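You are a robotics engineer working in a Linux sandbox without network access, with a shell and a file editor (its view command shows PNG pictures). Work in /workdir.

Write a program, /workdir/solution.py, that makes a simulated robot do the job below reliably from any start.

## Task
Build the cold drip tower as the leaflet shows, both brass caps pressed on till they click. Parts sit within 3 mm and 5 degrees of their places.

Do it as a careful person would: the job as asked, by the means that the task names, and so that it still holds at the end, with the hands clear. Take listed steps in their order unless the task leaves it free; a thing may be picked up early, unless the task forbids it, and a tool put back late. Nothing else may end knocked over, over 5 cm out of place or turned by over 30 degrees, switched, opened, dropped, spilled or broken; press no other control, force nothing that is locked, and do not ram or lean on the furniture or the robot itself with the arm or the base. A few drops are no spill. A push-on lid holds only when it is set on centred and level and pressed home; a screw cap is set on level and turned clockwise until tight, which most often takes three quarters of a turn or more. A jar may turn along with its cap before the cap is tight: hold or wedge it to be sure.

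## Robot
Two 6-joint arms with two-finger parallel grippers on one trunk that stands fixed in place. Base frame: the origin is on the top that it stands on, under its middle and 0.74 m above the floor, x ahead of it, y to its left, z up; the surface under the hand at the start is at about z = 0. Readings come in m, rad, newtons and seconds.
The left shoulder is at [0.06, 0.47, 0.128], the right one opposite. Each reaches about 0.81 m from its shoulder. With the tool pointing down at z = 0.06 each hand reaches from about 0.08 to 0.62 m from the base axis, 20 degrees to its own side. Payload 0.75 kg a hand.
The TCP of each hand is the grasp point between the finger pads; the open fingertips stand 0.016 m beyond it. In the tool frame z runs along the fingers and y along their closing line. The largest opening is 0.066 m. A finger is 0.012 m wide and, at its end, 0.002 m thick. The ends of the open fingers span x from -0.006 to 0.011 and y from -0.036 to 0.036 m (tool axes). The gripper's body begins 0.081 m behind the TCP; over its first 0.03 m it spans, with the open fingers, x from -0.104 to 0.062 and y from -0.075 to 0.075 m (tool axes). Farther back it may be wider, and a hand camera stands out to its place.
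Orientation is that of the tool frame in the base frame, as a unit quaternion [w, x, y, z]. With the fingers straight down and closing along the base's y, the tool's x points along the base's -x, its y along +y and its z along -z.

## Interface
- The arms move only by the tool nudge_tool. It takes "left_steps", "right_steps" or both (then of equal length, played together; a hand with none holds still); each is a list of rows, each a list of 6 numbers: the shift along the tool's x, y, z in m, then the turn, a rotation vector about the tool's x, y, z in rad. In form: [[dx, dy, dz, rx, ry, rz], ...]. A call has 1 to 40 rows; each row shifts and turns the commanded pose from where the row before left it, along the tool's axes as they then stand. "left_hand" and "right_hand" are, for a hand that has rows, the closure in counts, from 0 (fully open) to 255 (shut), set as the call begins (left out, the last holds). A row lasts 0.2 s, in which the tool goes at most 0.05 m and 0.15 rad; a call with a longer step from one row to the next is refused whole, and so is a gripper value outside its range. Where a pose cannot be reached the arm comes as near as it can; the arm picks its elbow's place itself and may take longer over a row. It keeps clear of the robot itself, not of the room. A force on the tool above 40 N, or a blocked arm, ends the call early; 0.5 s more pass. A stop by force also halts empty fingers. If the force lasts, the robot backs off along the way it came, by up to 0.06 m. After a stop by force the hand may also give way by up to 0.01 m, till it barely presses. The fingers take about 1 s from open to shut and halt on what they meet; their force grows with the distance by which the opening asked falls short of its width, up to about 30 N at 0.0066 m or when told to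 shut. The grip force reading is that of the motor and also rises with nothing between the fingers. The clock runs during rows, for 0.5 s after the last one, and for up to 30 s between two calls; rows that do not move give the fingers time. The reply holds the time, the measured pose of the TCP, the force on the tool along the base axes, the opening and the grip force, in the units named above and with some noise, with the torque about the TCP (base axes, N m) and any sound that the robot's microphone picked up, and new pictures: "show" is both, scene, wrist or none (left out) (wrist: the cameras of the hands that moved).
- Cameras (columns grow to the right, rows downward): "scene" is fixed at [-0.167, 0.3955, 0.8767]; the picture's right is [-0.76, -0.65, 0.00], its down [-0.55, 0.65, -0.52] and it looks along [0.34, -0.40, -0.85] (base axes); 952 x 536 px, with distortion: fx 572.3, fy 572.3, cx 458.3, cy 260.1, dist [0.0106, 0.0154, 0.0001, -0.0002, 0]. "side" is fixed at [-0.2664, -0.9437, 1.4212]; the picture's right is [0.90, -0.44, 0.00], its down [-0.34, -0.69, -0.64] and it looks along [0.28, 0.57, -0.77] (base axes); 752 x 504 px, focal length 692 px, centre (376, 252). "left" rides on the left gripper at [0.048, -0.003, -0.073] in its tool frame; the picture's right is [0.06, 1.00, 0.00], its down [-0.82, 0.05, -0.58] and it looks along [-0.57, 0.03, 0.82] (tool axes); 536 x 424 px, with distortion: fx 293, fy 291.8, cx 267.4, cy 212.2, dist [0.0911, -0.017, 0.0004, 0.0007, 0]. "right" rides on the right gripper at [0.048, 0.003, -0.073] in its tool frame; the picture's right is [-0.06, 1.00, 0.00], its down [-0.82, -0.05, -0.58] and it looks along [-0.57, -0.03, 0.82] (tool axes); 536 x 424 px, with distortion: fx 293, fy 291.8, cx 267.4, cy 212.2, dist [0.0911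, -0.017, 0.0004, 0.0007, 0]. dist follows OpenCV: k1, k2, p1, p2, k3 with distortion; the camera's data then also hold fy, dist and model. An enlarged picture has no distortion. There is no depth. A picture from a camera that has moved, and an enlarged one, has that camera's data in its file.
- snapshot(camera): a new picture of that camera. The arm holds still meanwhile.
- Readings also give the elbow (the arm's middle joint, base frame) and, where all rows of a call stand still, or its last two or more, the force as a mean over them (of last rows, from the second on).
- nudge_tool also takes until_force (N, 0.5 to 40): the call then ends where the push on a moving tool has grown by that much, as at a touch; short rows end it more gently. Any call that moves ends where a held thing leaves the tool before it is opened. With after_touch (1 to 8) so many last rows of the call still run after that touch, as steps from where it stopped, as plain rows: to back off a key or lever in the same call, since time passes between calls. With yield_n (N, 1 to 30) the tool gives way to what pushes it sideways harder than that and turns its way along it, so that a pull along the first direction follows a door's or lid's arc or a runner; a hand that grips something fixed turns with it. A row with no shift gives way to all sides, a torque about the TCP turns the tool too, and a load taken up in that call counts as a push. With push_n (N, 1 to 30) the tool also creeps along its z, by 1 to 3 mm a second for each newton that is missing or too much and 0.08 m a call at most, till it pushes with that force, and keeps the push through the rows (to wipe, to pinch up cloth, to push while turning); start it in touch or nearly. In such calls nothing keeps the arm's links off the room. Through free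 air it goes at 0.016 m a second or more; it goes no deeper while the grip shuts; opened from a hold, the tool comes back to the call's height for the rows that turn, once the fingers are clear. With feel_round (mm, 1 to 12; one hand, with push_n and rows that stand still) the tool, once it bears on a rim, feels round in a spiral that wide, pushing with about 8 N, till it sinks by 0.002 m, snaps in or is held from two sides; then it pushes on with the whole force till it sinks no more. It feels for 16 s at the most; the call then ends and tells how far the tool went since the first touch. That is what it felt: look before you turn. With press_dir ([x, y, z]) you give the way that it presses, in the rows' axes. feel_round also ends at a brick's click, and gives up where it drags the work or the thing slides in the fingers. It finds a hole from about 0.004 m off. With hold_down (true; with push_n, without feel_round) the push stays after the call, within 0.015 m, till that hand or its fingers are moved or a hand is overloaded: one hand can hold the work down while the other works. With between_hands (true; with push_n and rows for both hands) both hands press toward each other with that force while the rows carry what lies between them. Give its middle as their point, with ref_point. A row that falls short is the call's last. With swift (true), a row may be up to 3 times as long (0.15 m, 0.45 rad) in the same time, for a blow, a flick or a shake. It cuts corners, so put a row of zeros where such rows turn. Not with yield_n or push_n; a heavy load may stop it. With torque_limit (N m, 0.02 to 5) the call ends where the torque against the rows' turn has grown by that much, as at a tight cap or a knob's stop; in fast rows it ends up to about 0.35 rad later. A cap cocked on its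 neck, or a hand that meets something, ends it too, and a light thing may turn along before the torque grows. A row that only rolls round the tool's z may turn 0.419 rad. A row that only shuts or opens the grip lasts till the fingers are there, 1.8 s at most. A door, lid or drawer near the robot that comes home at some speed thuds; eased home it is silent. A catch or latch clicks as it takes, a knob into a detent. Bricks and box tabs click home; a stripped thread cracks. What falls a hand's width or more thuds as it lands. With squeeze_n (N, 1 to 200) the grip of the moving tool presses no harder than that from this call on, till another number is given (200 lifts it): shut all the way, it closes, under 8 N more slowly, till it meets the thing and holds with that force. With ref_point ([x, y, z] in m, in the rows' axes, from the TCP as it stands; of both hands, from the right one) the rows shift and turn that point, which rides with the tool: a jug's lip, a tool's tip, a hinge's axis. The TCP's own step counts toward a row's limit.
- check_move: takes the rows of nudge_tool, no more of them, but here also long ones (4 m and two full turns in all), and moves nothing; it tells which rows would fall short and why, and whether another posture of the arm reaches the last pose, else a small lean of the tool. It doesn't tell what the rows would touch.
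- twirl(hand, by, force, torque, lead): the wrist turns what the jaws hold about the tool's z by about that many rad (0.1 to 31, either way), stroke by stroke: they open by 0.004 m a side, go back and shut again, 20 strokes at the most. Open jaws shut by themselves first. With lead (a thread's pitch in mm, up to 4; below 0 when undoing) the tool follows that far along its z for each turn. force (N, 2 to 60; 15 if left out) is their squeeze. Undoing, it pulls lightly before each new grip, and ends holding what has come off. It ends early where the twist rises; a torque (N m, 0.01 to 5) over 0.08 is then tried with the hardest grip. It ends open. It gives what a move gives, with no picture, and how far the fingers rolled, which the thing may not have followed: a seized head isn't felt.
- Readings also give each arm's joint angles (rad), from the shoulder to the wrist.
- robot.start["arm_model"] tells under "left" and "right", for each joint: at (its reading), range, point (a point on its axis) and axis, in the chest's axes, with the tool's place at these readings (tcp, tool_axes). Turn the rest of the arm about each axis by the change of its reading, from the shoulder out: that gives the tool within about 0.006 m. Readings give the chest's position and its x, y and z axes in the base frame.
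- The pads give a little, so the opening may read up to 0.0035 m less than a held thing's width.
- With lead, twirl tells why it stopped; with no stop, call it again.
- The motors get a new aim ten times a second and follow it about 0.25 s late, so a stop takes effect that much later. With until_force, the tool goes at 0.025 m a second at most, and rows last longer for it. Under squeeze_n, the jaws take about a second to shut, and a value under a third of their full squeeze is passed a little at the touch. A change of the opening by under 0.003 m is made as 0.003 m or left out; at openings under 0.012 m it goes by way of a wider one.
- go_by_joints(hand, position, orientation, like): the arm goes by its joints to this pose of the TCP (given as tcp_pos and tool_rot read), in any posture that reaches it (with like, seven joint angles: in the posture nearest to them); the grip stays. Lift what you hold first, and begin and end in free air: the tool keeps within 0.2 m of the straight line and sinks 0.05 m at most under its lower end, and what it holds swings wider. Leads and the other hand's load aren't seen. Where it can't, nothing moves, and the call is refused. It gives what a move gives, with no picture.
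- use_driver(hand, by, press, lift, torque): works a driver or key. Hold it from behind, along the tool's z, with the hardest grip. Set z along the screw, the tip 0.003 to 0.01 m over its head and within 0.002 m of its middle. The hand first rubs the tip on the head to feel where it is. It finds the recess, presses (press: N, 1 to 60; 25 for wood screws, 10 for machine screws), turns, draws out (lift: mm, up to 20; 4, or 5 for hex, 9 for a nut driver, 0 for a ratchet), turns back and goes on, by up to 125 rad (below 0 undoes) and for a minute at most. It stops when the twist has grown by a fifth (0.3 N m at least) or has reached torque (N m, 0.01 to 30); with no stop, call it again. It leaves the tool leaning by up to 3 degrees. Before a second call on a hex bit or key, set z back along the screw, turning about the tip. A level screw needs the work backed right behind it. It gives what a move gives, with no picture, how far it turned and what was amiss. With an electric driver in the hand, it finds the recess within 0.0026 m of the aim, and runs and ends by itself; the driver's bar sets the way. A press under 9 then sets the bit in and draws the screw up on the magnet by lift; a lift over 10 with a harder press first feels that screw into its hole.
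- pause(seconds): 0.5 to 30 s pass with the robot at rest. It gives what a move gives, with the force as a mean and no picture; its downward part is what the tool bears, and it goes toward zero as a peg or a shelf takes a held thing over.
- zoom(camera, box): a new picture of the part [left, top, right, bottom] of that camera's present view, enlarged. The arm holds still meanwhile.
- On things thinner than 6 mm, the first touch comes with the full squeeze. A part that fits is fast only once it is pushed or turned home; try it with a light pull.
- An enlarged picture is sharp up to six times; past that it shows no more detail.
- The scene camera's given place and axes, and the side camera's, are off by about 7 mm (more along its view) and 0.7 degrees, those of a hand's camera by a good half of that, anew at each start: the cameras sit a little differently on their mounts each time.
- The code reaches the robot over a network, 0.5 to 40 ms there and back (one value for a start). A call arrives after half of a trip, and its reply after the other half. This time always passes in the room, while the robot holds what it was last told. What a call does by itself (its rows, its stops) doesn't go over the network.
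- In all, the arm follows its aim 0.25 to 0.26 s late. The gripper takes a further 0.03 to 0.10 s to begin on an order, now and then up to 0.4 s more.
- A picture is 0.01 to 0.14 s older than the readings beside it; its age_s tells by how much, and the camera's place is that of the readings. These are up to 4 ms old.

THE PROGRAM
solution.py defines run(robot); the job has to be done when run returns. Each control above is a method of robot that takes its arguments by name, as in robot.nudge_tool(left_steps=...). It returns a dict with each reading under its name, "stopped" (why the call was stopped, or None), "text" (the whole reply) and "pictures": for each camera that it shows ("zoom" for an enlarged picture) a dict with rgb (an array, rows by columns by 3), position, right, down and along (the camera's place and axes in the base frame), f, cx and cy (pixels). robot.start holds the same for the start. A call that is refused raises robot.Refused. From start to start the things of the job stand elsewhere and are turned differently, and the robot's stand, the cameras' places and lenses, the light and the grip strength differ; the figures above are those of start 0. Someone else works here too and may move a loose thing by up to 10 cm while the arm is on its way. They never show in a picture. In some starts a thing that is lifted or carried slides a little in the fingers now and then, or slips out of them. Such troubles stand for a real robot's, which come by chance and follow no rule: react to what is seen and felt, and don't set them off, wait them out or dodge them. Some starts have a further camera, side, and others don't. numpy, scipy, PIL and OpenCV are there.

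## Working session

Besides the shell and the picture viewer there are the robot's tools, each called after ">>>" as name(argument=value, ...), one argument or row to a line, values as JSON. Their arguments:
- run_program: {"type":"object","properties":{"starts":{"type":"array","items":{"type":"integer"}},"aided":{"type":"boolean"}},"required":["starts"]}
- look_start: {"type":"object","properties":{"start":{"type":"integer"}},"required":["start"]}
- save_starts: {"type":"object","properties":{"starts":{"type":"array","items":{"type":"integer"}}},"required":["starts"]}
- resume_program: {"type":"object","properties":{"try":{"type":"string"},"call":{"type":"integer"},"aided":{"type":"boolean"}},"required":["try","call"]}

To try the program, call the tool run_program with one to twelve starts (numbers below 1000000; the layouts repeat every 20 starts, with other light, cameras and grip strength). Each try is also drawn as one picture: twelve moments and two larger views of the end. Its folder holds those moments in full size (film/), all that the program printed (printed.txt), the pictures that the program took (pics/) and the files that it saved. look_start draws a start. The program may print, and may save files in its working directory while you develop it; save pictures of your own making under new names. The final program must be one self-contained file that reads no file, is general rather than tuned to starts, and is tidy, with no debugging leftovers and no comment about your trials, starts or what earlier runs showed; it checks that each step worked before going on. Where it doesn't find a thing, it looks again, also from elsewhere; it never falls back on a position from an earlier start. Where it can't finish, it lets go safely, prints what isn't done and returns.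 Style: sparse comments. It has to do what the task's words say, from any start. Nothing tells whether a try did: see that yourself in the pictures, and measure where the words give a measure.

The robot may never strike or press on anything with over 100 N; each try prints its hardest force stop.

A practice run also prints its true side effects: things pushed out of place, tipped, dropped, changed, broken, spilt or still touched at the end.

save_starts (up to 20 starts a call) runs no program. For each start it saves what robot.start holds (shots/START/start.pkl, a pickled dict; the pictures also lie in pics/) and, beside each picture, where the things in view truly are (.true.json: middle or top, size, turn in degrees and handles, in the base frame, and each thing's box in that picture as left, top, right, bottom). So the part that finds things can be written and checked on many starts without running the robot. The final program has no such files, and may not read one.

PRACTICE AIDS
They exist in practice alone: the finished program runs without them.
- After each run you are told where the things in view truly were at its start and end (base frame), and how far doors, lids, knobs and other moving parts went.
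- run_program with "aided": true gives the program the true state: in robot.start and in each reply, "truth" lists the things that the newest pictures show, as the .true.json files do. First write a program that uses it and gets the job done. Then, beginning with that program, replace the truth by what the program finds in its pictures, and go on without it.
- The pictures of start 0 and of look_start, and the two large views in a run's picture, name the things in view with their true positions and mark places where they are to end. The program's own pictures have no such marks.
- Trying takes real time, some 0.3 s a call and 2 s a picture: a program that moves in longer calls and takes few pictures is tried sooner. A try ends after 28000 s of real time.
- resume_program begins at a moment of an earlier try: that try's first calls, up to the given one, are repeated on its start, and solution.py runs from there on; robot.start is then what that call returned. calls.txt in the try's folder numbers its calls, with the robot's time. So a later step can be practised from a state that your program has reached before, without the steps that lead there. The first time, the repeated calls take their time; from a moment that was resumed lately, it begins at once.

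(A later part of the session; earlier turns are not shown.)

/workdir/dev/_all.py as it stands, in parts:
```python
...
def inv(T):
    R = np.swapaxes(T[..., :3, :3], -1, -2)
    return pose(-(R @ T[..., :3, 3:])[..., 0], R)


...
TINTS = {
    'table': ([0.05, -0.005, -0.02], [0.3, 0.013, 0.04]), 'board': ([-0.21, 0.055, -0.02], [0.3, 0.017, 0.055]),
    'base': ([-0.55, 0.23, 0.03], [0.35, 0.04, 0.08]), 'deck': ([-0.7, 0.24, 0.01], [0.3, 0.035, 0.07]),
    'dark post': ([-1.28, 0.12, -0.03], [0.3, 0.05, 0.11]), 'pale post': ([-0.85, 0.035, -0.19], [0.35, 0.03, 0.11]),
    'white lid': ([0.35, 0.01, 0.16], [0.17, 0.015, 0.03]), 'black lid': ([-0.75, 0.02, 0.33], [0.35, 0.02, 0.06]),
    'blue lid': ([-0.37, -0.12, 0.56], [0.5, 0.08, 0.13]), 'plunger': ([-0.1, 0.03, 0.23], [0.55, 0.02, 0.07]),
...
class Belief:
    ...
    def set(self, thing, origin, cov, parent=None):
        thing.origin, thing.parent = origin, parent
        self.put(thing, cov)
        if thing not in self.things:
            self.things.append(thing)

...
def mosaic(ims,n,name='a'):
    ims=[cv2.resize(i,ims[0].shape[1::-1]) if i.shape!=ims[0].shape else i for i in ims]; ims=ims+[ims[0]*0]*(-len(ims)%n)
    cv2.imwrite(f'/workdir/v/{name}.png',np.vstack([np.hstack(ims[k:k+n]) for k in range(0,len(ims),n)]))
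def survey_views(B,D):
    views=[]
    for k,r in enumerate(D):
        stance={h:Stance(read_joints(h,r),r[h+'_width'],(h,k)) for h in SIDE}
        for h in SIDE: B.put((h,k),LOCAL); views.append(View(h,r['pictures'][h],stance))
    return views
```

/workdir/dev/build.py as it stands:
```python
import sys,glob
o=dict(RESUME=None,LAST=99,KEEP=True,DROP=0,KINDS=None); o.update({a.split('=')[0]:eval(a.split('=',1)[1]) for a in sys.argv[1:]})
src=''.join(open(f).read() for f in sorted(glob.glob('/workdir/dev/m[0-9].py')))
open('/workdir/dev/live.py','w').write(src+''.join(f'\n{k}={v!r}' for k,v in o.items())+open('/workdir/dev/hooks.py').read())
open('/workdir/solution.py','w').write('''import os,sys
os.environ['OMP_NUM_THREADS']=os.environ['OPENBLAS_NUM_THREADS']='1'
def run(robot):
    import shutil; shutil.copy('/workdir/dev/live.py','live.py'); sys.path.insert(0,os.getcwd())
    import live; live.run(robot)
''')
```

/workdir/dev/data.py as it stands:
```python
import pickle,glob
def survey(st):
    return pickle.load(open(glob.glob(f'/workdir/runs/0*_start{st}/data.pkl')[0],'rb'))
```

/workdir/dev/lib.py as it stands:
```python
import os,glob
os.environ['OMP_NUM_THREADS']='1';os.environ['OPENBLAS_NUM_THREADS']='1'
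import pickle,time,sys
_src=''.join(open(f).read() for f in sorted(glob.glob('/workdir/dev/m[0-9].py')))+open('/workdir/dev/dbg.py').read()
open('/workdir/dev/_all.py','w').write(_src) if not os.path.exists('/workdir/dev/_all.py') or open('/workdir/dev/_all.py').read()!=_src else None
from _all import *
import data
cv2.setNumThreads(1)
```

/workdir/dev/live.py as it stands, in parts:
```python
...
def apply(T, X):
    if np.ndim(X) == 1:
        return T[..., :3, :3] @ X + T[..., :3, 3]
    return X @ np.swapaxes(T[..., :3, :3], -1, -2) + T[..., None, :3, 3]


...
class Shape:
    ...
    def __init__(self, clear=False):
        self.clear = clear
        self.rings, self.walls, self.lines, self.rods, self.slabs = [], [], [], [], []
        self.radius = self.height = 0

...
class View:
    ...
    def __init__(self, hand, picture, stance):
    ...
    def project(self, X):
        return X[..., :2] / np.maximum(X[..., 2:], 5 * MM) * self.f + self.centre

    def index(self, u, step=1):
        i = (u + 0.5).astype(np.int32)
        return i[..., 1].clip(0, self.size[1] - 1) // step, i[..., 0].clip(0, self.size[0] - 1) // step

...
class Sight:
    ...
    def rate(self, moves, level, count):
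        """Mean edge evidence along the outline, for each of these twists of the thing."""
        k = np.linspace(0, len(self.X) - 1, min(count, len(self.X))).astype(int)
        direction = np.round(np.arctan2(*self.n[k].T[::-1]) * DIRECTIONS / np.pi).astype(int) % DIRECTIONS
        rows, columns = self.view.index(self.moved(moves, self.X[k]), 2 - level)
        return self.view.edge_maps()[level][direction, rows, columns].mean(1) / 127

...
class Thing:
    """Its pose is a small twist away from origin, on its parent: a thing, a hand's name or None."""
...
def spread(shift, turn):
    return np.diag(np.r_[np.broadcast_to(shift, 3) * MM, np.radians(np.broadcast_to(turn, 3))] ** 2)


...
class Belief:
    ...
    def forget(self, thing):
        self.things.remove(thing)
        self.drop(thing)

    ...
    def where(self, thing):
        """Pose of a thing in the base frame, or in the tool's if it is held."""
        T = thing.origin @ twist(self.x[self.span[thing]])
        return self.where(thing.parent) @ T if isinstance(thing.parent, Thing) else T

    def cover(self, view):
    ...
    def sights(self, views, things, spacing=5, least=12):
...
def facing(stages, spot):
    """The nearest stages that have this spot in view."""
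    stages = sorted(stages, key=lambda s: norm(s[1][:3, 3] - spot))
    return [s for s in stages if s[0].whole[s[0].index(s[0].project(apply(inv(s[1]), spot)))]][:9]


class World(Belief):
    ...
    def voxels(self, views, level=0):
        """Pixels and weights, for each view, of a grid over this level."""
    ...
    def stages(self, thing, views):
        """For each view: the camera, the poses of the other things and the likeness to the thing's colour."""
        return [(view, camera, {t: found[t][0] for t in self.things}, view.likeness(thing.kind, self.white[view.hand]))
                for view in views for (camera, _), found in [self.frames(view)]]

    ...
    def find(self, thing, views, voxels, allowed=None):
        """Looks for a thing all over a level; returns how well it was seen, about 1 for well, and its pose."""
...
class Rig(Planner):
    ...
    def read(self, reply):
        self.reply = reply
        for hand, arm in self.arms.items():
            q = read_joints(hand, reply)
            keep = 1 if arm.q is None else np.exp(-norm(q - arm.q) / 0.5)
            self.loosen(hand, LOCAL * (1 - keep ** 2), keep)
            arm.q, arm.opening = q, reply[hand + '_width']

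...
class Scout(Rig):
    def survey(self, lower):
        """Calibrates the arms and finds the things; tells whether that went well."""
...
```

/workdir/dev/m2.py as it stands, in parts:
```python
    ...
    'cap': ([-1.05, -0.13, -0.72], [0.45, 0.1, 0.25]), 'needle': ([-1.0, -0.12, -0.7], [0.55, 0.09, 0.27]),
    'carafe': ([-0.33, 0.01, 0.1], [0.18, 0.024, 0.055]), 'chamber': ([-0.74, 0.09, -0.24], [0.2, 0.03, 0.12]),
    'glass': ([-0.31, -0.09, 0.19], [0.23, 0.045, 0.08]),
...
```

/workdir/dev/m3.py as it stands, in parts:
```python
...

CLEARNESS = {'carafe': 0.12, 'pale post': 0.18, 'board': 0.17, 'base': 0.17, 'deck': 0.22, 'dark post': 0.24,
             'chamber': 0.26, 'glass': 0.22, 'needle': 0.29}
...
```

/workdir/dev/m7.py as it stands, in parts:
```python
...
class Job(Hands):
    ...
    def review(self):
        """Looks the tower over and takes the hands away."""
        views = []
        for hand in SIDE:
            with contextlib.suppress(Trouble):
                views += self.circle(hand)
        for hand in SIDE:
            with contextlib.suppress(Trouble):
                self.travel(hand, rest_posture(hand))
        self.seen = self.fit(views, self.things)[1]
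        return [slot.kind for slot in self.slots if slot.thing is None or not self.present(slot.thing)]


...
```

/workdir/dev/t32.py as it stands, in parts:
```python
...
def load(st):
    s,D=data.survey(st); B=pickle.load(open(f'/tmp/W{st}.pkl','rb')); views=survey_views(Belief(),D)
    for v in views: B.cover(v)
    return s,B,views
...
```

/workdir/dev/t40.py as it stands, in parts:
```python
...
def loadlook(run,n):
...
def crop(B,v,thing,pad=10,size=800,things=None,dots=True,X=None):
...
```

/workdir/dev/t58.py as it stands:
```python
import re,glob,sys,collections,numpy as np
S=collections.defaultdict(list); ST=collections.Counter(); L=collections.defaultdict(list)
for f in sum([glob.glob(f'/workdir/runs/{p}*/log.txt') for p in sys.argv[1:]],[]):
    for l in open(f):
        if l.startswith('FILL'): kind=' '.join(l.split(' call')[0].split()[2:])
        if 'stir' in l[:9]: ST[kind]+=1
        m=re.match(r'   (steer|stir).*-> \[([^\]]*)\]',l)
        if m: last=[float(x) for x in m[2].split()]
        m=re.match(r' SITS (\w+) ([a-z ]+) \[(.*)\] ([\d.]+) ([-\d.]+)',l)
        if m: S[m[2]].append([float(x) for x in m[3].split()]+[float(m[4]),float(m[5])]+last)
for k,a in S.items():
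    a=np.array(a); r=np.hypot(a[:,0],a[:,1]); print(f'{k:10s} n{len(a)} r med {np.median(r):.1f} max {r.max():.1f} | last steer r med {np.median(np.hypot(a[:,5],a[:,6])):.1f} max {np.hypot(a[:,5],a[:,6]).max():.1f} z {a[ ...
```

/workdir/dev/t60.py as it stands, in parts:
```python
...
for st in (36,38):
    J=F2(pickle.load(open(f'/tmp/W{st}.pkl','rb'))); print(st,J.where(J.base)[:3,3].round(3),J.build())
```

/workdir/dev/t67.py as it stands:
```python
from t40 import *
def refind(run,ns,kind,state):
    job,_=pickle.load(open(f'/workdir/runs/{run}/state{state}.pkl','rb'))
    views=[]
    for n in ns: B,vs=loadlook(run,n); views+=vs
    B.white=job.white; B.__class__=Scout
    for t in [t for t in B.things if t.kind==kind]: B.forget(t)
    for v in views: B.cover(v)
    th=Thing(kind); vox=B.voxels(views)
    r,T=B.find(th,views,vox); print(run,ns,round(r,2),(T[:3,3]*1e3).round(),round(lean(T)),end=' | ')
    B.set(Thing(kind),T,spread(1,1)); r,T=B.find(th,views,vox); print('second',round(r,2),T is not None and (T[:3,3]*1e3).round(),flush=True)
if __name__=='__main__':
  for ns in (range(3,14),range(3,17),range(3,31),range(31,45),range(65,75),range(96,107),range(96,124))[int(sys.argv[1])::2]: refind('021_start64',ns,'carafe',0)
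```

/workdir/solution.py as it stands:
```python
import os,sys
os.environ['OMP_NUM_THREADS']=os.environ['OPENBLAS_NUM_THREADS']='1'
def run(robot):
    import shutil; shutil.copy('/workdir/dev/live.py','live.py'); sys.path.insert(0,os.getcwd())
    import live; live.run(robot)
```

```bash
cd /workdir; for s in 80 82 79 85; do echo == $s; grep -B3 -A22 "TROUBLE.*not where" runs/024_start$s/log.txt | grep -vE "^  look [0-9]+ c[0-9]+ t[0-9]+ *$|glide" | cut -c1-150 | head -12; done; grep -h REVIEW runs/024*/log.txt runs/021*/log.txt | sed 's/dark /d/g;s/pale /p/g'; python3 dev/t58.py 024 2>&1 | tail -20
```

```text
== 80
FILL 0 carafe call 35 cpu 35
 take left carafe at [328.2 106.6 8.6] lean 17 tilt 0.50
  look 1 c37 t67  l:carafe0.03
  TROUBLE the carafe is not where it was
 RESCAN ['carafe']
    probe carafe 0.02 ('[187.1 -61.4 18.4]', 4)
    find carafe 0.57 ('[355.9 24.0 0.8]', 1)
    find carafe 0.06 ('[124.9 -14.3 49.1]', 99)
    probe carafe 0.03 ('[187.4 -63.0 18.8]', 7)
    find carafe 0.57 ('[355.9 24.5 0.5]', 1)
    find carafe 0.25 ('[65.4 -41.9 32.3]', 77)
== 82
 take left carafe at [361.1 123.7 10.9] lean 0 tilt 0.25
  look 1 c37 t67  l:carafe0.41
  look 2 c39 t70  l:carafe0.06
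  TROUBLE the carafe is not where it was
 RESCAN ['carafe']
  look 5 c47 t87  l:glass0.25
    probe carafe 0.01 ('[232.6 -52.0 17.3]', 1)
    find carafe 0.95 ('[298.4 130.3 10.0]', 1)
 rescanned; missing [] [('deck', '[433.0 219.1 9.6]', 0), ('deck', '[436.2 -350.9 9.9]', 0), ('blue lid', '[302.9 -440.4 9.8]', 0), ('white lid', '[22
 take left carafe at [298.6 130.4 10.7] lean 0 tilt 0.25
  look 14 c65 t119  l:carafe0.41
  look 15 c67 t122  l:carafe0.45
== 79
  look 110 c484 t806  r:blueli0.78
  look 111 c486 t809  r:blueli0.09
  TROUBLE the blue lid is not where it was
 RESCAN ['blue lid']
  look 118 c502 t839  r:glass0.23
    probe blue lid 0.31 ('[335.9 -21.2 229.0]', 2)
    find blue lid 1.10 ('[244.0 -234.3 10.9]', 4)
 rescanned; missing [] [('blue lid', '[243.7 -234.2 10.0]', 0)]
 take right blue lid at [243.7 -234.2 10.0] lean 0 tilt 0.50
  look 123 c512 t859  r:blueli0.84
  look 124 c514 t861  r:blueli0.81
== 85
 take right cap at [290.9 -191.5 10.3] lean 0 tilt 0.50
  look 63 c319 t519  r:cap0.76
  look 64 c321 t521  r:cap0.07
  TROUBLE the cap is not where it was
 RESCAN ['cap']
  look 69 c333 t546  r:cap0.56
  look 72 c339 t556  r:cap0.55
  look 74 c343 t561  r:peg0.21
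    probe cap 0.07 ('[301.8 -117.5 194.9]', 15)
    find cap 1.19 ('[237.1 -208.7 11.1]', 5)
 rescanned; missing [] [('blue lid', '[260.0 -406.7 9.3]', 1), ('glass', '[172.2 -144.0 0.7]', 0), ('needle', '[335.7 -235.1 10.3]', 0), ('cap', '[236
 take right cap at [236.1 -208.2 10.0] lean 0 tilt 0.25
REVIEW [] caraf0.50 white0.70 d0.84 d0.92 deck0.70 chamb0.72 plung0.48 black0.68 p0.76 p0.73 deck0.69 cap0.64 cap0.73 glass0.47 needl0.58 blue 0.63
REVIEW [] caraf0.58 white0.58 d0.53 d0.78 deck0.68 chamb0.62 plung0.47 black0.57 p0.83 p0.78 deck0.58 cap0.54 cap0.47 glass0.48 needl0.54 blue 0.63
REVIEW [] caraf0.67 white0.69 d0.80 d0.91 deck0.70 chamb0.71 plung0.37 black0.62 p0.68 p0.74 deck0.72 cap0.67 cap0.72 glass0.52 needl0.58 blue 0.64
REVIEW [] caraf0.53 white0.70 d0.87 d0.71 deck0.73 chamb0.67 plung0.43 black0.62 p0.78 p0.73 deck0.69 cap0.62 cap0.68 glass0.44 needl0.57 blue 0.62
REVIEW [] caraf0.59 white0.71 d0.68 d0.93 deck0.77 chamb0.68 plung0.35 black0.63 p0.77 p0.69 deck0.70 cap0.71 cap0.58 glass0.49 needl0.56 blue 0.63
REVIEW [] caraf0.48 white0.76 d0.74 d0.76 deck0.76 chamb0.68 plung0.47 black0.67 p0.85 p0.78 deck0.67 cap0.67 cap0.61 glass0.45 needl0.59 blue 0.63
REVIEW [] caraf0.61 white0.69 d0.62 d0.91 deck0.78 chamb0.66 plung0.50 black0.61 p0.80 p0.75 deck0.68 cap0.58 cap0.67 glass0.47 needl0.56 blue 0.63
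REVIEW [] caraf0.60 white0.65 d0.58 d0.64 deck0.71 chamb0.58 plung0.42 black0.54 p0.71 p0.84 deck0.59 cap0.52 cap0.50 glass0.44 needl0.52 blue 0.62
REVIEW [] caraf0.59 white0.69 d0.80 d0.89 deck0.67 chamb0.66 plung0.37 black0.66 p0.73 p0.65 deck0.70 cap0.61 cap0.67 glass0.52 needl0.54 blue 0.62
REVIEW ['plunger'] caraf0.50 white0.70 d0.68 d0.78 deck0.71 chamb0.64 plung0.30 black0.57 p0.76 p0.70 deck0.64 cap0.67 cap0.58 glass0.45 needl0.55 blue 0.59
REVIEW [] caraf0.58 white0.71 d0.76 d0.73 deck0.75 chamb0.67 plung0.40 black0.58 p0.74 p0.75 deck0.65 cap0.62 cap0.61 glass0.46 needl0.52 blue 0.62
REVIEW [] caraf0.58 white0.64 d0.87 d0.62 deck0.76 chamb0.62 plung0.34 black0.62 p0.75 p0.75 deck0.62 cap0.64 cap0.54 glass0.41 needl0.55 blue 0.61
REVIEW [] caraf0.44 white0.73 d-1.00 d0.91 deck0.69 chamb0.68 plung0.37 black0.67 p0.68 p0.71 deck0.72 cap0.66 cap0.71 glass0.56 needl0.58 blue 0.64
REVIEW [] caraf-1.00 white0.73 d0.85 d0.75 deck0.76 chamb0.61 plung0.46 black0.63 p0.79 p0.80 deck0.69 cap0.65 cap0.71 glass0.58 needl0.60 blue 0.62
REVIEW [] caraf0.45 white0.71 d0.72 d0.93 deck0.74 chamb0.68 plung0.37 black0.61 p0.77 p0.75 deck0.68 cap0.72 cap0.63 glass0.52 needl0.56 blue 0.62
REVIEW [] caraf0.32 white0.75 d0.65 d0.76 deck0.74 chamb0.63 plung0.43 black0.61 p0.82 p0.70 deck0.65 cap0.66 cap0.61 glass0.51 needl0.56 blue 0.61
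REVIEW ['carafe', 'white lid', 'dpost', 'dpost', 'deck', 'chamber', 'plunger', 'black lid', 'ppost', 'ppost', 'deck', 'cap', 'cap', 'glass', 'needle', 'blue lid'] 
REVIEW [] caraf0.41 white0.71 d0.61 d0.88 deck0.74 chamb0.67 plung0.32 black0.60 p0.76 p0.68 deck0.62 cap0.65 cap0.52 glass0.50 needl0.55 blue 0.59
REVIEW [] caraf0.43 white0.69 d0.83 d0.72 deck0.77 chamb0.67 plung0.49 black0.63 p0.75 p0.72 deck0.62 cap0.65 cap0.60 glass0.50 needl0.55 blue 0.62
REVIEW [] caraf0.45 white0.74 d0.67 d0.87 deck0.79 chamb0.66 plung0.39 black0.61 p0.84 p0.76 deck0.65 cap0.65 cap0.60 glass0.54 needl0.58 blue 0.62
REVIEW [] caraf0.43 white0.66 d0.59 d0.62 deck0.71 chamb0.61 plung0.51 black0.51 p0.77 p0.80 deck0.62 cap0.45 cap0.50 glass0.52 needl0.54 blue 0.64
REVIEW [] caraf0.39 white0.67 d0.77 d0.87 deck0.65 chamb0.69 plung0.44 black0.60 p0.74 p0.67 deck0.73 cap0.63 cap0.71 glass0.53 needl0.52 blue 0.60
REVIEW [] caraf0.37 white0.61 d0.76 d0.79 deck0.65 chamb0.58 plung0.39 black0.61 p0.59 p0.65 deck0.66 cap0.59 cap0.67 glass0.54 needl0.53 blue 0.58
REVIEW [] caraf0.43 white0.72 d0.80 d0.83 deck0.67 chamb0.64 plung0.50 black0.63 p0.76 p0.68 deck0.70 cap0.61 cap0.70 glass0.55 needl0.56 blue 0.63
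carafe     n12 r med 1.1 max 1.3 | last steer r med 0.8 max 1.1 z 0.2..0.9 | diff 0.3 | z -0.0..0.7 lean max 0.6 sup min 0.46 stirs 0
white lid  n12 r med 0.8 max 1.0 | last steer r med 0.8 max 1.3 z -0.1..0.7 | diff 0.4 | z -0.1..0.4 lean max 0.6 sup min 0.63 stirs 2
dark post  n24 r med 0.5 max 0.8 | last steer r med 1.0 max 2.3 z -0.0..1.1 | diff 0.8 | z -0.4..0.5 lean max 0.4 sup min 0.57 stirs 0
deck       n24 r med 0.5 max 1.1 | last steer r med 0.9 max 2.5 z -0.4..1.0 | diff 0.6 | z -0.2..0.3 lean max 0.3 sup min 0.71 stirs 0
chamber    n12 r med 0.9 max 1.8 | last steer r med 0.7 max 1.8 z 0.1..1.2 | diff 0.5 | z -0.2..0.4 lean max 1.3 sup min 0.59 stirs 0
plunger    n12 r med 1.4 max 2.2 | last steer r med 1.5 max 3.4 z 0.3..1.8 | diff 0.5 | z -0.4..1.1 lean max 2.5 sup min 0.51 stirs 1
black lid  n12 r med 0.3 max 0.7 | last steer r med 1.2 max 3.7 z 0.4..2.2 | diff 1.2 | z -0.1..0.4 lean max 0.4 sup min 0.65 stirs 7
pale post  n24 r med 0.6 max 0.9 | last steer r med 1.1 max 2.5 z -0.3..0.6 | diff 0.8 | z -0.2..0.6 lean max 0.4 sup min 0.6 stirs 0
glass      n12 r med 0.6 max 1.2 | last steer r med 0.7 max 2.1 z 0.1..1.0 | diff 0.7 | z 0.2..0.6 lean max 0.8 sup min 0.45 stirs 1
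needle     n12 r med 0.8 max 1.4 | last steer r med 1.2 max 2.0 z 0.7..1.1 | diff 0.9 | z -0.2..0.4 lean max 1.3 sup min 0.5 stirs 0
blue lid   n12 r med 0.3 max 0.8 | last steer r med 1.0 max 1.8 z -0.2..1.9 | diff 0.7 | z -0.2..0.3 lean max 0.4 sup min 0.71 stirs 1
```

```bash
cd /workdir/dev; cat > t61.py <<'E'
from t40 import *
ims=[]
run='024_start87'
L=open(f'/workdir/runs/{run}/log.txt').read().split('\n')
ns=[int(l.split()[1]) for l in L if l.startswith('  look')][-6:]
for n in ns:
    B,vs=loadlook(run,n)
    t=[t for t in B.things if t.kind=='black lid'][0]; p=[t for t in B.things if t.kind=='plunger'][0]
    ims.append(crop(B,vs[0],t,size=600,pad=25,things=[t,p]))
mosaic(ims,3)
E
python3 t61.py
```

```text
(no output)
```

View /workdir/v/a.png

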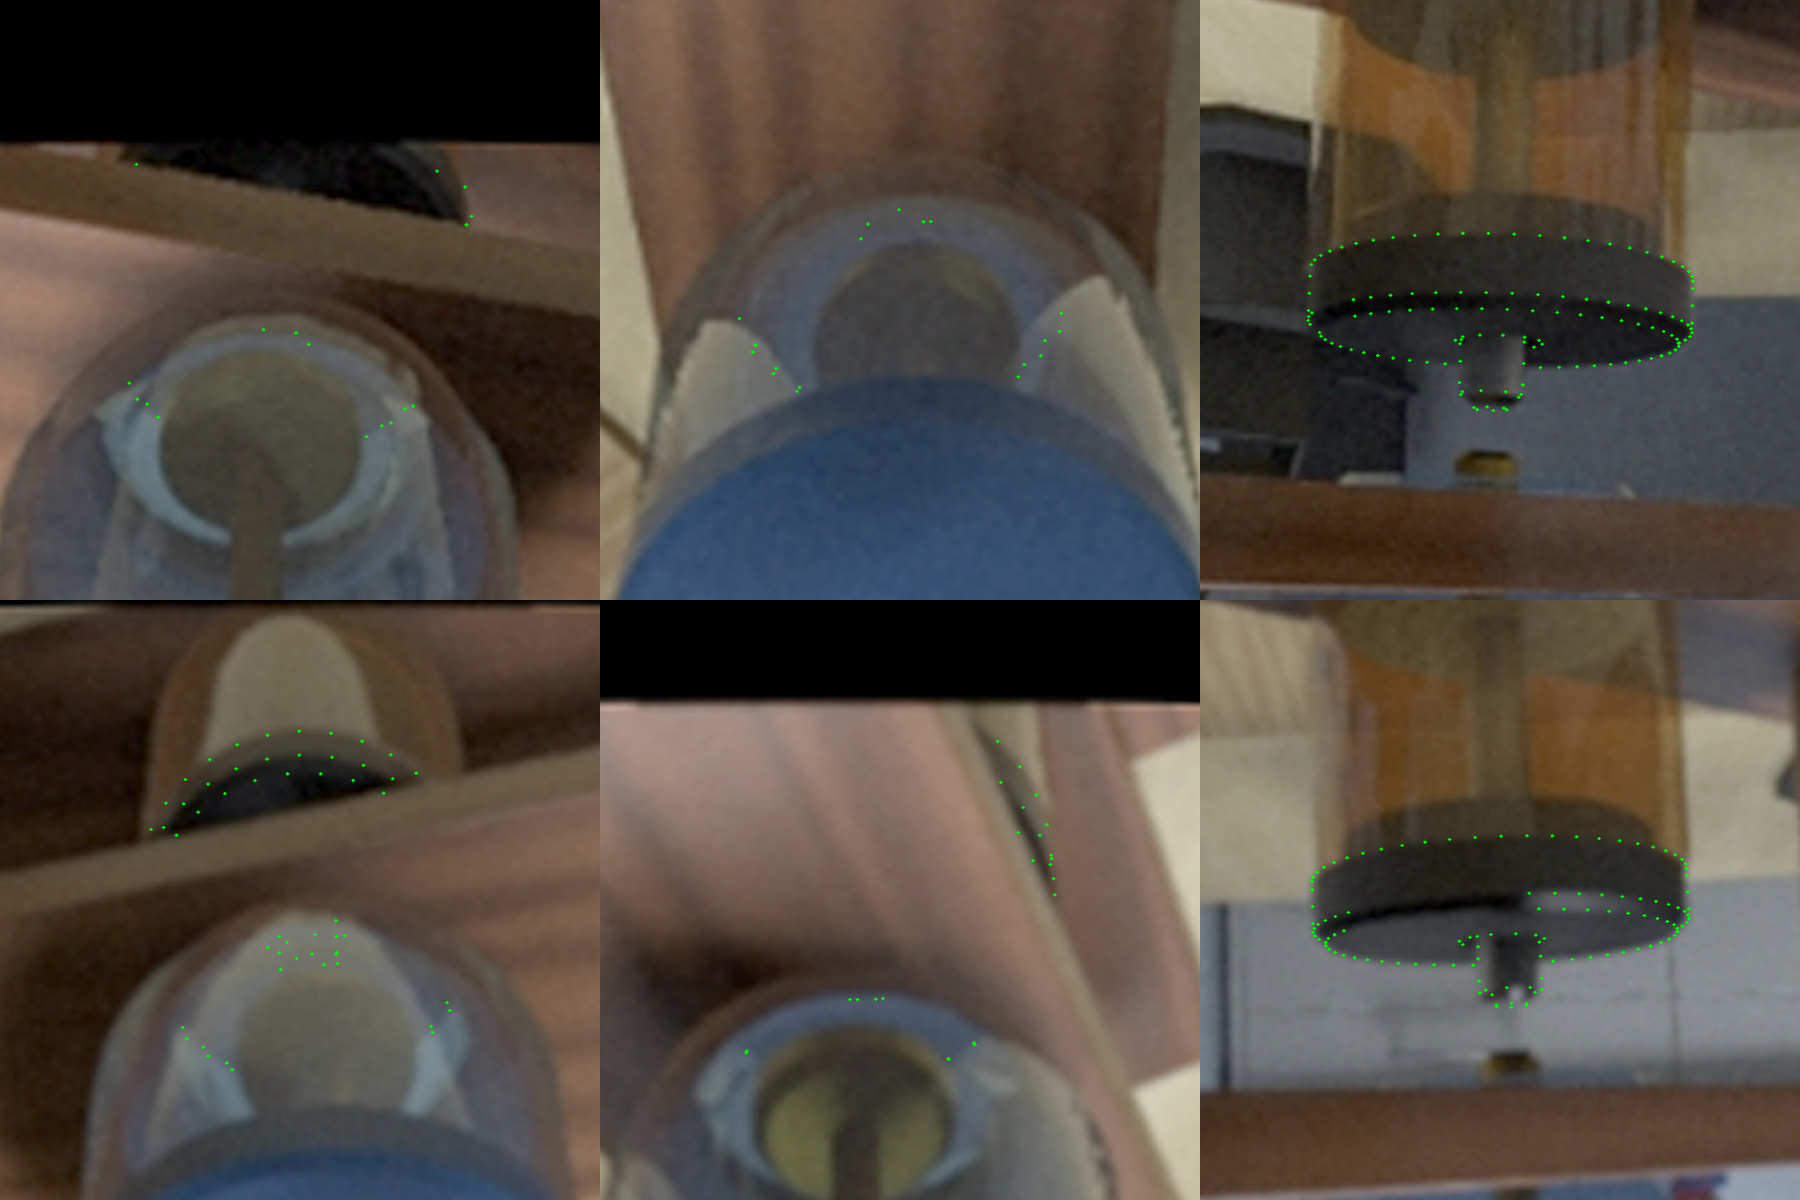

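```bash
cd /workdir/dev; sed -i 's/if slot.thing is None or not self.present(slot.thing)\]/if slot.thing is None or not self.present(slot.thing, least=0.2)]/' m7.py; grep -A45 "RESCAN" ../runs/024_start80/log.txt | grep -E "find|take|carafe" | cut -c1-100 | head -20; cat > t68.py <<'E'
from t40 import *
run='024_start80'
job,_=pickle.load(open(f'/workdir/runs/{run}/state0.pkl','rb'))
views=[]
for n in range(2,16): B,vs=loadlook(run,n); views+=vs
B.white=job.white; B.__class__=Scout
th=Thing('carafe'); vox=B.voxels(views)
r,T=B.find(th,views,vox); print(r,T[:3,3])
st=facing(B.stages(th,views),T[:3,3]); B.set(th,T,spread(1,1)); ims=[]
for v,cam,scene,lk in st[:6]:
    u=v.project(apply(inv(cam),apply(T,0.88*th.shape.skin+0.12*th.shape.middle))); i=v.index(u[v.free[v.index(u)]],2)
    s=B.sights([v],[th])[0]
    print(round(float(lk[i].mean()),2),np.median(v.tint[i],0).round(3),round(float(s.rate(np.zeros((1,6)),1,200)[0]),3),round(s.range,2))
    ims.append(crop(B,v,th,size=500,pad=30,dots=False))
mosaic(ims,3)
E
python3 t68.py
```

```text
 RESCAN ['carafe']
    probe carafe 0.02 ('[187.1 -61.4 18.4]', 4)
    find carafe 0.57 ('[355.9 24.0 0.8]', 1)
    find carafe 0.06 ('[124.9 -14.3 49.1]', 99)
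    probe carafe 0.03 ('[187.4 -63.0 18.8]', 7)
    find carafe 0.57 ('[355.9 24.5 0.5]', 1)
    find carafe 0.25 ('[65.4 -41.9 32.3]', 77)
    probe carafe 0.05 ('[187.1 -62.7 17.5]', 7)
    find carafe 0.55 ('[355.9 24.2 0.7]', 1)
    find carafe 0.13 ('[69.5 -38.9 35.6]', 81)
    probe carafe 0.07 ('[187.1 -64.0 13.2]', 2)
    find carafe 0.46 ('[355.4 24.6 0.4]', 2)
    find carafe 0.08 ('[74.7 -40.4 59.8]', 108)
 rescanned; missing [] [('deck', '[387.2 263.5 9.7]', 0), ('deck', '[384.7 -234.6 9.8]', 0), ('blue 
 take right carafe at [356.4 24.4 0.7] lean 0 tilt 0.25
  look 30 c99 t221  r:carafe0.43
  look 31 c101 t224  r:carafe0.44
0.5763283550374061 [0.36 0.03 0.  ]
0.28 [-0.08 -0.05  0.  ] 0.251 0.34
0.06 [ 0.01 -0.03 -0.01] 0.139 0.35
0.26 [-0.04 -0.04 -0.  ] 0.221 0.35
0.25 [-0.03 -0.04 -0.01] 0.208 0.37
0.28 [-0.14 -0.05 -0.01] 0.304 0.45
0.22 [-0.05 -0.04 -0.02] 0.282 0.44
```

View /workdir/v/a.png

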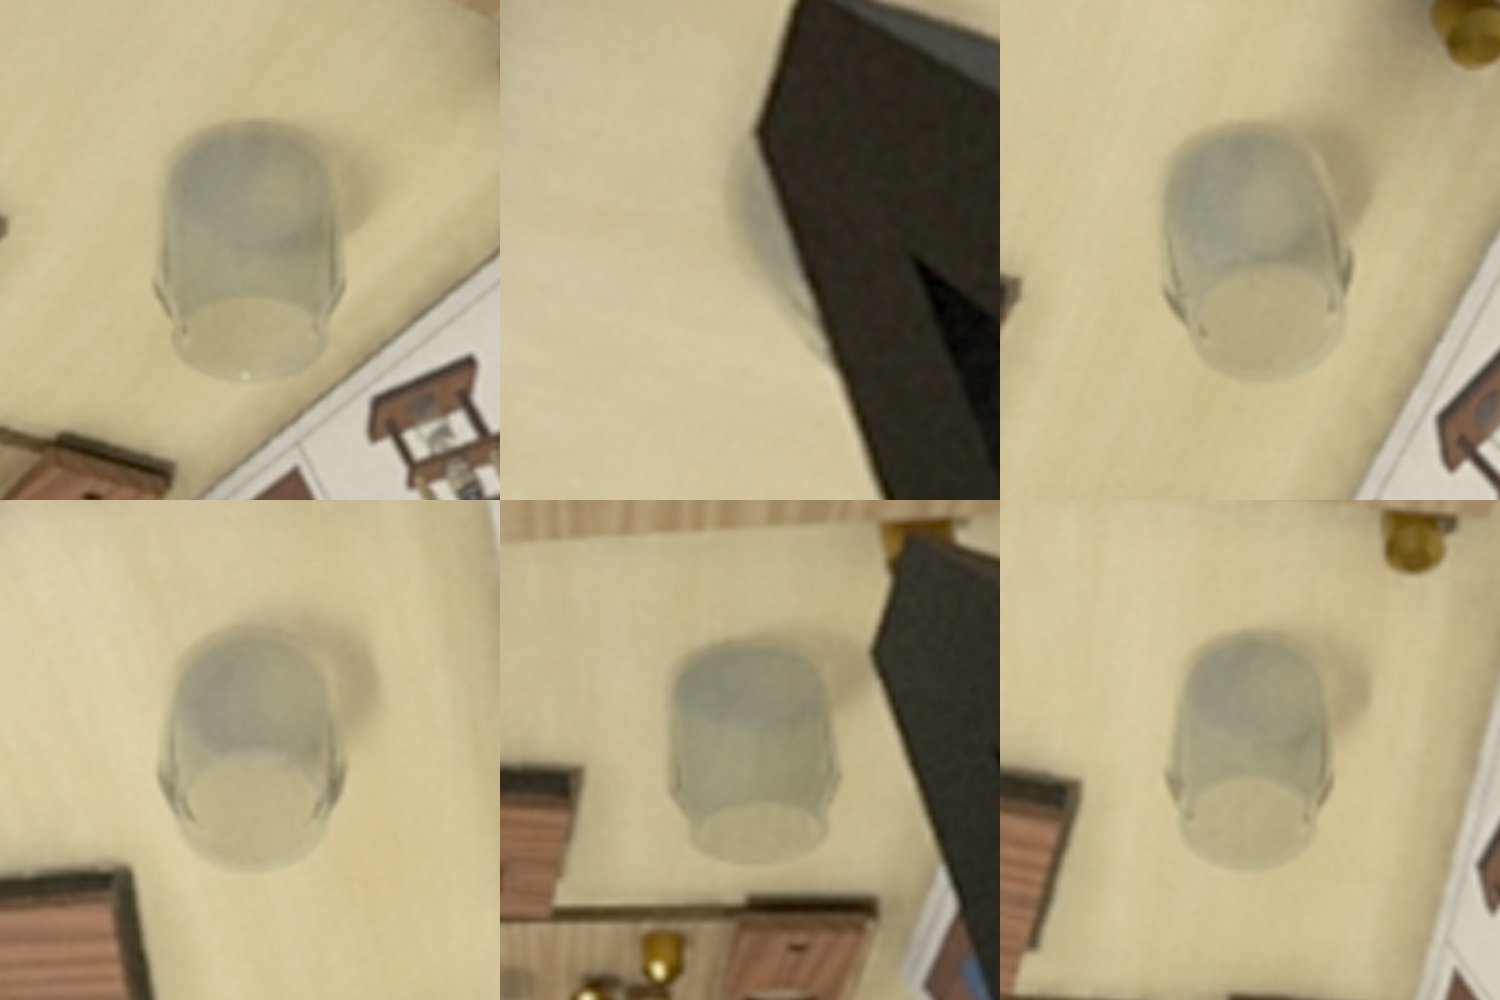

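```bash
cd /workdir/dev; cat > t69.py <<'E'
from t40 import *
sets={}
def add(name,B,views,th,T):
    st=facing(B.stages(th,views),T[:3,3]); I=[];O=[]
    for v,cam,scene,lk in st:
        u=v.project(apply(inv(cam),apply(T,0.88*th.shape.skin+0.12*th.shape.middle))); I.append(v.tint[v.index(u[v.free[v.index(u)]],2)])
        O.append(v.tint[v.free[::2,::2]][::200])
    sets[name]=np.concatenate(I),np.concatenate(O)
for run,ns in (('024_start80',range(2,16)),('024_start80',range(16,30)),('021_start64',range(3,14)),('021_start64',range(65,75)),('021_start64',range(96,124)),('024_start82',range(3,14))):
    job,_=pickle.load(open(f'/workdir/runs/{run}/state0.pkl','rb')); views=[]
    for n in ns: B,vs=loadlook(run,n); views+=vs
    B.white=job.white; B.__class__=Scout
    for t in [t for t in B.things if t.kind=='carafe']: B.forget(t)
    th=Thing('carafe'); r,T=B.find(th,views,B.voxels(views)); add(f'{run[-2:]}:{ns[0]}',B,views,th,T)
for st in range(20,40):
    B=pickle.load(open(f'/tmp/W{st}.pkl','rb')); s,D=data.survey(st); x,P=B.x.copy(),B.P.copy()
    B2=Scout.__new__(Scout); World.__init__(B2); views=survey_views(B2,D)
    for v in views: B.cover(v)
    th=[t for t in B.things if t.kind=='carafe'][0]; add(st,B,views,th,B.where(th))
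pickle.dump(sets,open('/tmp/tints.pkl','wb'))
E
time python3 t69.py; cat > t70.py <<'E'
from lib import *
sets=pickle.load(open('/tmp/tints.pkl','rb'))
def lk(t,m,s):
    d=lambda m,s:(1+((t-m)**2)@np.array(s,float)**-2/6)**-4.5
    a=d(m,s); return a/(a+d(*TINTS['table'])+d(*TINTS['board'])+0.01)
for k,(I,O) in list(sets.items())[:9]: print(k,np.percentile(I,[25,50,75],axis=0).T.round(3).tolist())
for m,s in (TINTS['carafe'],([-.27,-.015,.08],[.2,.035,.06]),([-.25,-.02,.07],[.2,.04,.07]),([-.25,-.03,.07],[.22,.04,.07]),([-.25,-.03,.09],[.22,.045,.07]),([-.22,-.025,.06],[.2,.04,.06])):
    a=np.array([lk(I,m,s).mean() for I,O in sets.values()]); b=np.array([lk(O,m,s).mean() for I,O in sets.values()])
    print(m,s,a[:6].round(2),np.percentile(a[6:],[0,50]).round(2),'bg',np.percentile(b,[50,100]).round(2))
E
python3 t70.py
```

```text
80:2 [[-0.126, -0.073, -0.005], [-0.054, -0.044, -0.036], [-0.039, -0.012, 0.014]]
80:16 [[-0.184, -0.123, -0.064], [-0.075, -0.063, -0.051], [-0.035, -0.013, 0.013]]
64:3 [[-0.435, -0.357, -0.28], [-0.03, -0.018, -0.005], [0.148, 0.199, 0.222]]
64:65 [[-0.101, -0.017, 0.039], [-0.055, -0.045, -0.036], [0.037, 0.059, 0.107]]
64:96 [[-0.066, -0.006, 0.061], [-0.053, -0.044, -0.034], [0.038, 0.065, 0.104]]
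82:3 [[-0.38, -0.306, -0.237], [-0.003, 0.011, 0.022], [0.03, 0.074, 0.113]]
20 [[-0.23, -0.112, -0.015], [-0.05, -0.04, -0.026], [0.001, 0.039, 0.097]]
21 [[-0.472, -0.345, -0.253], [0.012, 0.023, 0.034], [0.057, 0.102, 0.143]]
22 [[-0.384, -0.305, -0.23], [-0.002, 0.01, 0.021], [0.049, 0.096, 0.131]]
[-0.33, 0.01, 0.1] [0.18, 0.024, 0.055] [0.25 0.23 0.78 0.47 0.46 0.73] [0.49 0.68] bg [0.12 0.15]
[-0.27, -0.015, 0.08] [0.2, 0.035, 0.06] [0.69 0.74 0.82 0.87 0.85 0.76] [0.69 0.76] bg [0.17 0.22]
[-0.25, -0.02, 0.07] [0.2, 0.04, 0.07] [0.8  0.84 0.86 0.9  0.89 0.79] [0.71 0.79] bg [0.21 0.28]
[-0.25, -0.03, 0.07] [0.22, 0.04, 0.07] [0.82 0.86 0.85 0.92 0.91 0.77] [0.68 0.78] bg [0.21 0.3 ]
[-0.25, -0.03, 0.09] [0.22, 0.045, 0.07] [0.77 0.84 0.9  0.91 0.91 0.77] [0.71 0.77] bg [0.2  0.29]
[-0.22, -0.025, 0.06] [0.2, 0.04, 0.06] [0.81 0.85 0.74 0.92 0.91 0.76] [0.65 0.76] bg [0.19 0.25]
real	0m38.587s
user	0m36.190s
sys	0m0.617s
```

```bash
cd /workdir/dev; sed -i "s/'carafe': (\[-0.33, 0.01, 0.1\], \[0.18, 0.024, 0.055\])/'carafe': ([-0.27, -0.02, 0.08], [0.2, 0.035, 0.06])/" m2.py; sed -i "s/{'carafe': 0.12, 'pale post'/{'carafe': 0.14, 'pale post'/" m3.py; grep -n "'carafe':" m2.py m3.py; python3 -c "import lib"; (python3 t67.py 0 > /tmp/a.txt 2>&1 & python3 t67.py 1 > /tmp/b.txt 2>&1; wait); cat /tmp/a.txt /tmp/b.txt; python3 -c "
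from t67 import *
refind('024_start80',range(2,13),'carafe',0); refind('024_start80',range(2,30),'carafe',0); refind('024_start82',range(3,14),'carafe',0)"; time (python3 t31.py 1 $(seq 20 29) > /tmp/a.txt 2>&1 & python3 t31.py 1 $(seq 30 39) > /tmp/b.txt 2>&1; wait); cat /tmp/a.txt /tmp/b.txt
```

```text
m2.py:137:    'carafe': vessel([(28, 0), (28, 39.5), (22, 54), (22, 60)], [(25, 3.5), (25, 39.5), (19, 52.5), (19, 59)]),
m2.py:196:    'carafe': ([-0.27, -0.02, 0.08], [0.2, 0.035, 0.06]), 'chamber': ([-0.74, 0.09, -0.24], [0.2, 0.03, 0.12]),
m3.py:5:CLEARNESS = {'carafe': 0.14, 'pale post': 0.18, 'board': 0.17, 'base': 0.17, 'deck': 0.22, 'dark post': 0.24,
021_start64 range(3, 14) 0.86 [431. -43.  27.] 88 | second 0.23 [482. 469.  28.]
021_start64 range(3, 31) 1.0 [429. -41.  27.] 88 | second 0.44 [ 112. -591.   27.]
021_start64 range(65, 75) 1.27 [125. 170.  28.] 90 | second 0.13 [215. 471.  34.]
021_start64 range(96, 124) 1.14 [124. 170.  27.] 88 | second 0.51 [ 165. -535.   29.]
021_start64 range(3, 17) 0.87 [431. -43.  26.] 89 | second 0.22 [534. 507.  26.]
021_start64 range(31, 45) 0.92 [431. -43.  28.] 88 | second 0.13 [ 301. -171.   22.]
021_start64 range(96, 107) 1.29 [124. 169.  28.] 89 | second 0.17 [530. 499.  32.]
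024_start80 range(2, 13) 1.32 [356.  26.   1.] 1 | second 0.15 [468. 521.  31.]
024_start80 range(2, 30) 1.16 [356.  25.   1.] 1 | second 0.19 [ 554. -586.   27.]
024_start82 range(3, 14) 0.92 [298. 131.  11.] 0 | second 0.23 [502. 542.  33.]
20 True [] ['board r0.61'] [  1. 520.] 26
21 True [] ['glass r0.74', 'glass r0.02', 'needle r0.73', 'needle r0.04'] [  2. 520.] 44
22 True [] [] [ -3. 520.] 32
23 True [] [] [ -2. 520.] 31
24 True [] [] [  1. 520.] 32
25 True [] ['deck r0.55', 'deck r0.25'] [  4. 520.] 39
26 True [] ['dark post d4 tilt 0/0', 'chamber d4 tilt 0/0', 'pale post d4 tilt 0/0'] [ -5. 520.] 33
27 True [] [] [  4. 521.] 32
28 True [] [] [  1. 520.] 22
29 True [] [] [  1. 518.] 19
{'board': [0.61, 1.05], 'deck': [0.25, 1.05], 'blue lid': [1.03, 1.05], 'white lid': [0.95, 1.0], 'black lid': [0.87, 1.02], 'dark post': [0.85, 0.99], 'glass': [0.02, 0.96], 'chamber': [1.01, 1.06], 'plunger': [0.84, 1.0], 'needle': [0.04, 1.02], 'pale post': [0.88, 1.03], 'cap': [0.81, 1.06], 'carafe': [0.81, 0.96]}
30 True [] ['board r0.58', 'blue lid d4 tilt 0/0', 'white lid d4 tilt 0/0', 'dark post d4 tilt 0/0', 'chamber d5 tilt 0/0', 'pale post d4 tilt 0/0'] [  6. 520.] 28
31 True [] [] [ -2. 529.] 35
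32 True [] [] [ -1. 520.] 34
33 True [] [] [  1. 520.] 34
34 True [] [] [ -2. 520.] 33
35 True [] [] [  2. 520.] 32
36 True [] [] [  0. 520.] 34
37 True [] ['cap r0.68', 'cap r0.08'] [ -1. 520.] 34
38 True [] [] [ -3. 511.] 22
39 True [] [] [ -2. 520.] 20
{'board': [0.58, 1.07], 'deck': [0.93, 1.07], 'blue lid': [0.97, 1.04], 'white lid': [0.81, 1.01], 'black lid': [0.94, 0.99], 'dark post': [0.97, 1.03], 'glass': [0.79, 1.05], 'chamber': [1.01, 1.09], 'plunger': [0.89, 1.05], 'needle': [0.85, 1.0], 'pale post': [0.85, 1.05], 'cap': [0.08, 1.07], 'carafe': [0.77, 0.92]}
real	5m14.874s
user	10m13.732s
sys	0m1.088s
```

```bash
cd /workdir; grep -A400 "!! 524" runs/020_start20/log.txt | grep -E "find|take|TROUBLE|probe" | cut -c1-120 | head -14; echo; grep -A400 "DROP plunger" runs/020_start23/log.txt | grep -E "find|take|TROUBLE|probe" | cut -c1-120 | head -8;  echo; grep -A400 "DROP needle" runs/020_start23/log.txt | grep -E "find|take|TROUBLE|probe" | cut -c1-120 | head -8; head -1 runs/020_start2[03]/log.txt | cut -c1-100; cat dev/t59.py
```

```text
  TROUBLE the move was cut short: stopped in row 25 (right hand): the held thing left the tool; the commanded pose is no
    probe deck 0.00 ('[179.3 -70.5 181.3]', 9)
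    find deck 0.74 ('[204.6 -165.2 9.7]', 2)
    find deck 0.27 ('[263.4 -107.1 11.4]', 1)
    find deck 0.42 ('[187.2 -61.8 102.3]', 1)
    probe deck 0.00 ('[183.6 -65.9 179.3]', 8)
    find deck 0.71 ('[205.3 -165.6 10.2]', 0)
    find deck 0.21 ('[263.1 -104.3 9.7]', 3)
    find deck 0.41 ('[186.7 -63.8 103.7]', 0)
    probe deck 0.00 ('[185.7 -61.6 180.3]', 10)
    find deck 0.71 ('[204.3 -165.4 8.9]', 1)
    find deck 0.19 ('[260.5 -105.6 12.8]', 6)
    find deck 0.44 ('[186.8 -64.1 103.9]', 0)
    probe deck 0.00 ('[182.8 -65.0 178.9]', 8)

  TROUBLE dropped
    probe plunger 0.01 ('[330.4 -16.6 200.4]', 178)
    find plunger 0.48 ('[145.0 411.8 15.8]', 84)
    find plunger 0.06 ('[335.0 -0.1 39.1]', 72)
    find plunger 0.04 ('[307.2 69.0 127.6]', 96)
    probe plunger 0.02 ('[336.1 -27.8 186.0]', 170)
    find plunger 0.48 ('[144.5 411.7 15.9]', 82)
    find plunger 0.05 ('[444.5 -52.6 72.7]', 168)

  TROUBLE dropped
    probe needle 0.06 ('[332.8 -21.5 175.6]', 7)
    find needle 0.52 ('[370.1 -167.1 22.0]', 87)
    find needle 0.49 ('[371.5 -166.8 22.4]', 86)
    find needle 0.32 ('[284.5 -3.2 208.7]', 89)
    find needle 0.07 ('[311.7 104.9 145.1]', 78)
    probe needle 0.04 ('[338.2 -29.5 183.5]', 5)
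    find needle 0.52 ('[371.4 -167.3 21.0]', 87)
==> runs/020_start20/log.txt <==
missing [] base [186.5 -63.9 -0.0] [('carafe', '[327.9 106.0 8.6]', 17)]

==> runs/020_start23/log.txt <==
missing [] base [335.4 -22.0 0.0] [('deck', '[472.5 -380.5 9.2]', 7), ('black lid', '[179.0 237.4 1.
# feasibility of fallen parts
from t44 import *
import collections
rng=np.random.default_rng(int(sys.argv[1])); N=int(sys.argv[2]); R=collections.defaultdict(list); kinds=sys.argv[3:]
def fallen(J,t,way):
    sh=t.shape
    for _ in range(500):
        if way=='up': Rm=about(2,rng.uniform(0,6.3))
        elif way=='down': Rm=about(0,np.pi)
        else: Rm=about(2,rng.uniform(0,6.3))@about(1,np.pi/2+{'plunger':np.radians(18),'needle':np.radians(4.5)}.get(t.kind,0))
        b=J.where(J.base)[:3,3]; T=pose([b[0]+rng.normal(0,.08),b[1]+rng.normal(0,.14),0],Rm)@pose(-sh.middle)
        T=shifted(T,UP*(-apply(T,sh.skin)[:,2].min()))
        if J.air(t,shifted(T,UP*2*MM))<1*MM: T=shifted(T,UP*10*MM)
        if J.air(t,shifted(T,UP*2*MM))>1*MM and J.room(apply(T,sh.skin)+UP*2*MM,0,t).min()>0: return T
for n in range(N):
  for kind,way in [('deck','up'),('dark post','side'),('pale post','side'),('plunger','side'),('needle','side'),('cap','side'),('cap','down'),('glass','side'),('glass','down'),('chamber','side'),('chamber','down'),('carafe','side'),('white lid','up'),('blue lid','up'),('black lid','down')]:
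    if kinds and kind.split()[-1] not in kinds: continue
    J=Fake(pickle.load(open(f'/tmp/W{rng.integers(20,40)}.pkl','rb'))); J.slots=J.lay_out(); last=max(k for k,s in enumerate(J.slots) if s.kind==kind)
    for s in J.slots[:last]:
        t=J.loose([s.kind])[0]; J.set(t,inv(J.where(J.base))@J.seat(s),jiggle(t,1,1),J.base); s.thing=t
    s=J.slots[last]; t=J.loose([kind])[0]; T=fallen(J,t,way); J.set(t,T,jiggle(t,1,1)); t0=time.time()
    try:
        _,h,G,so=J.choose(s); r='d' if so is None else 's'
    except Trouble: r='X'
    R[kind,way].append(r+(str((apply(inv(J.where(J.base))@T,t.shape.middle)[:2]*1e3).round().astype(int).tolist()).replace(' ','') if r=='X' and way!='down' else ''))
    print(kind,way,R[kind,way][-1],round(time.time()-t0),flush=True)
```

```bash
cd /workdir/dev; cp m[1-7].py hooks.py bak3/; python3 build.py
```

```text
(no output)
```

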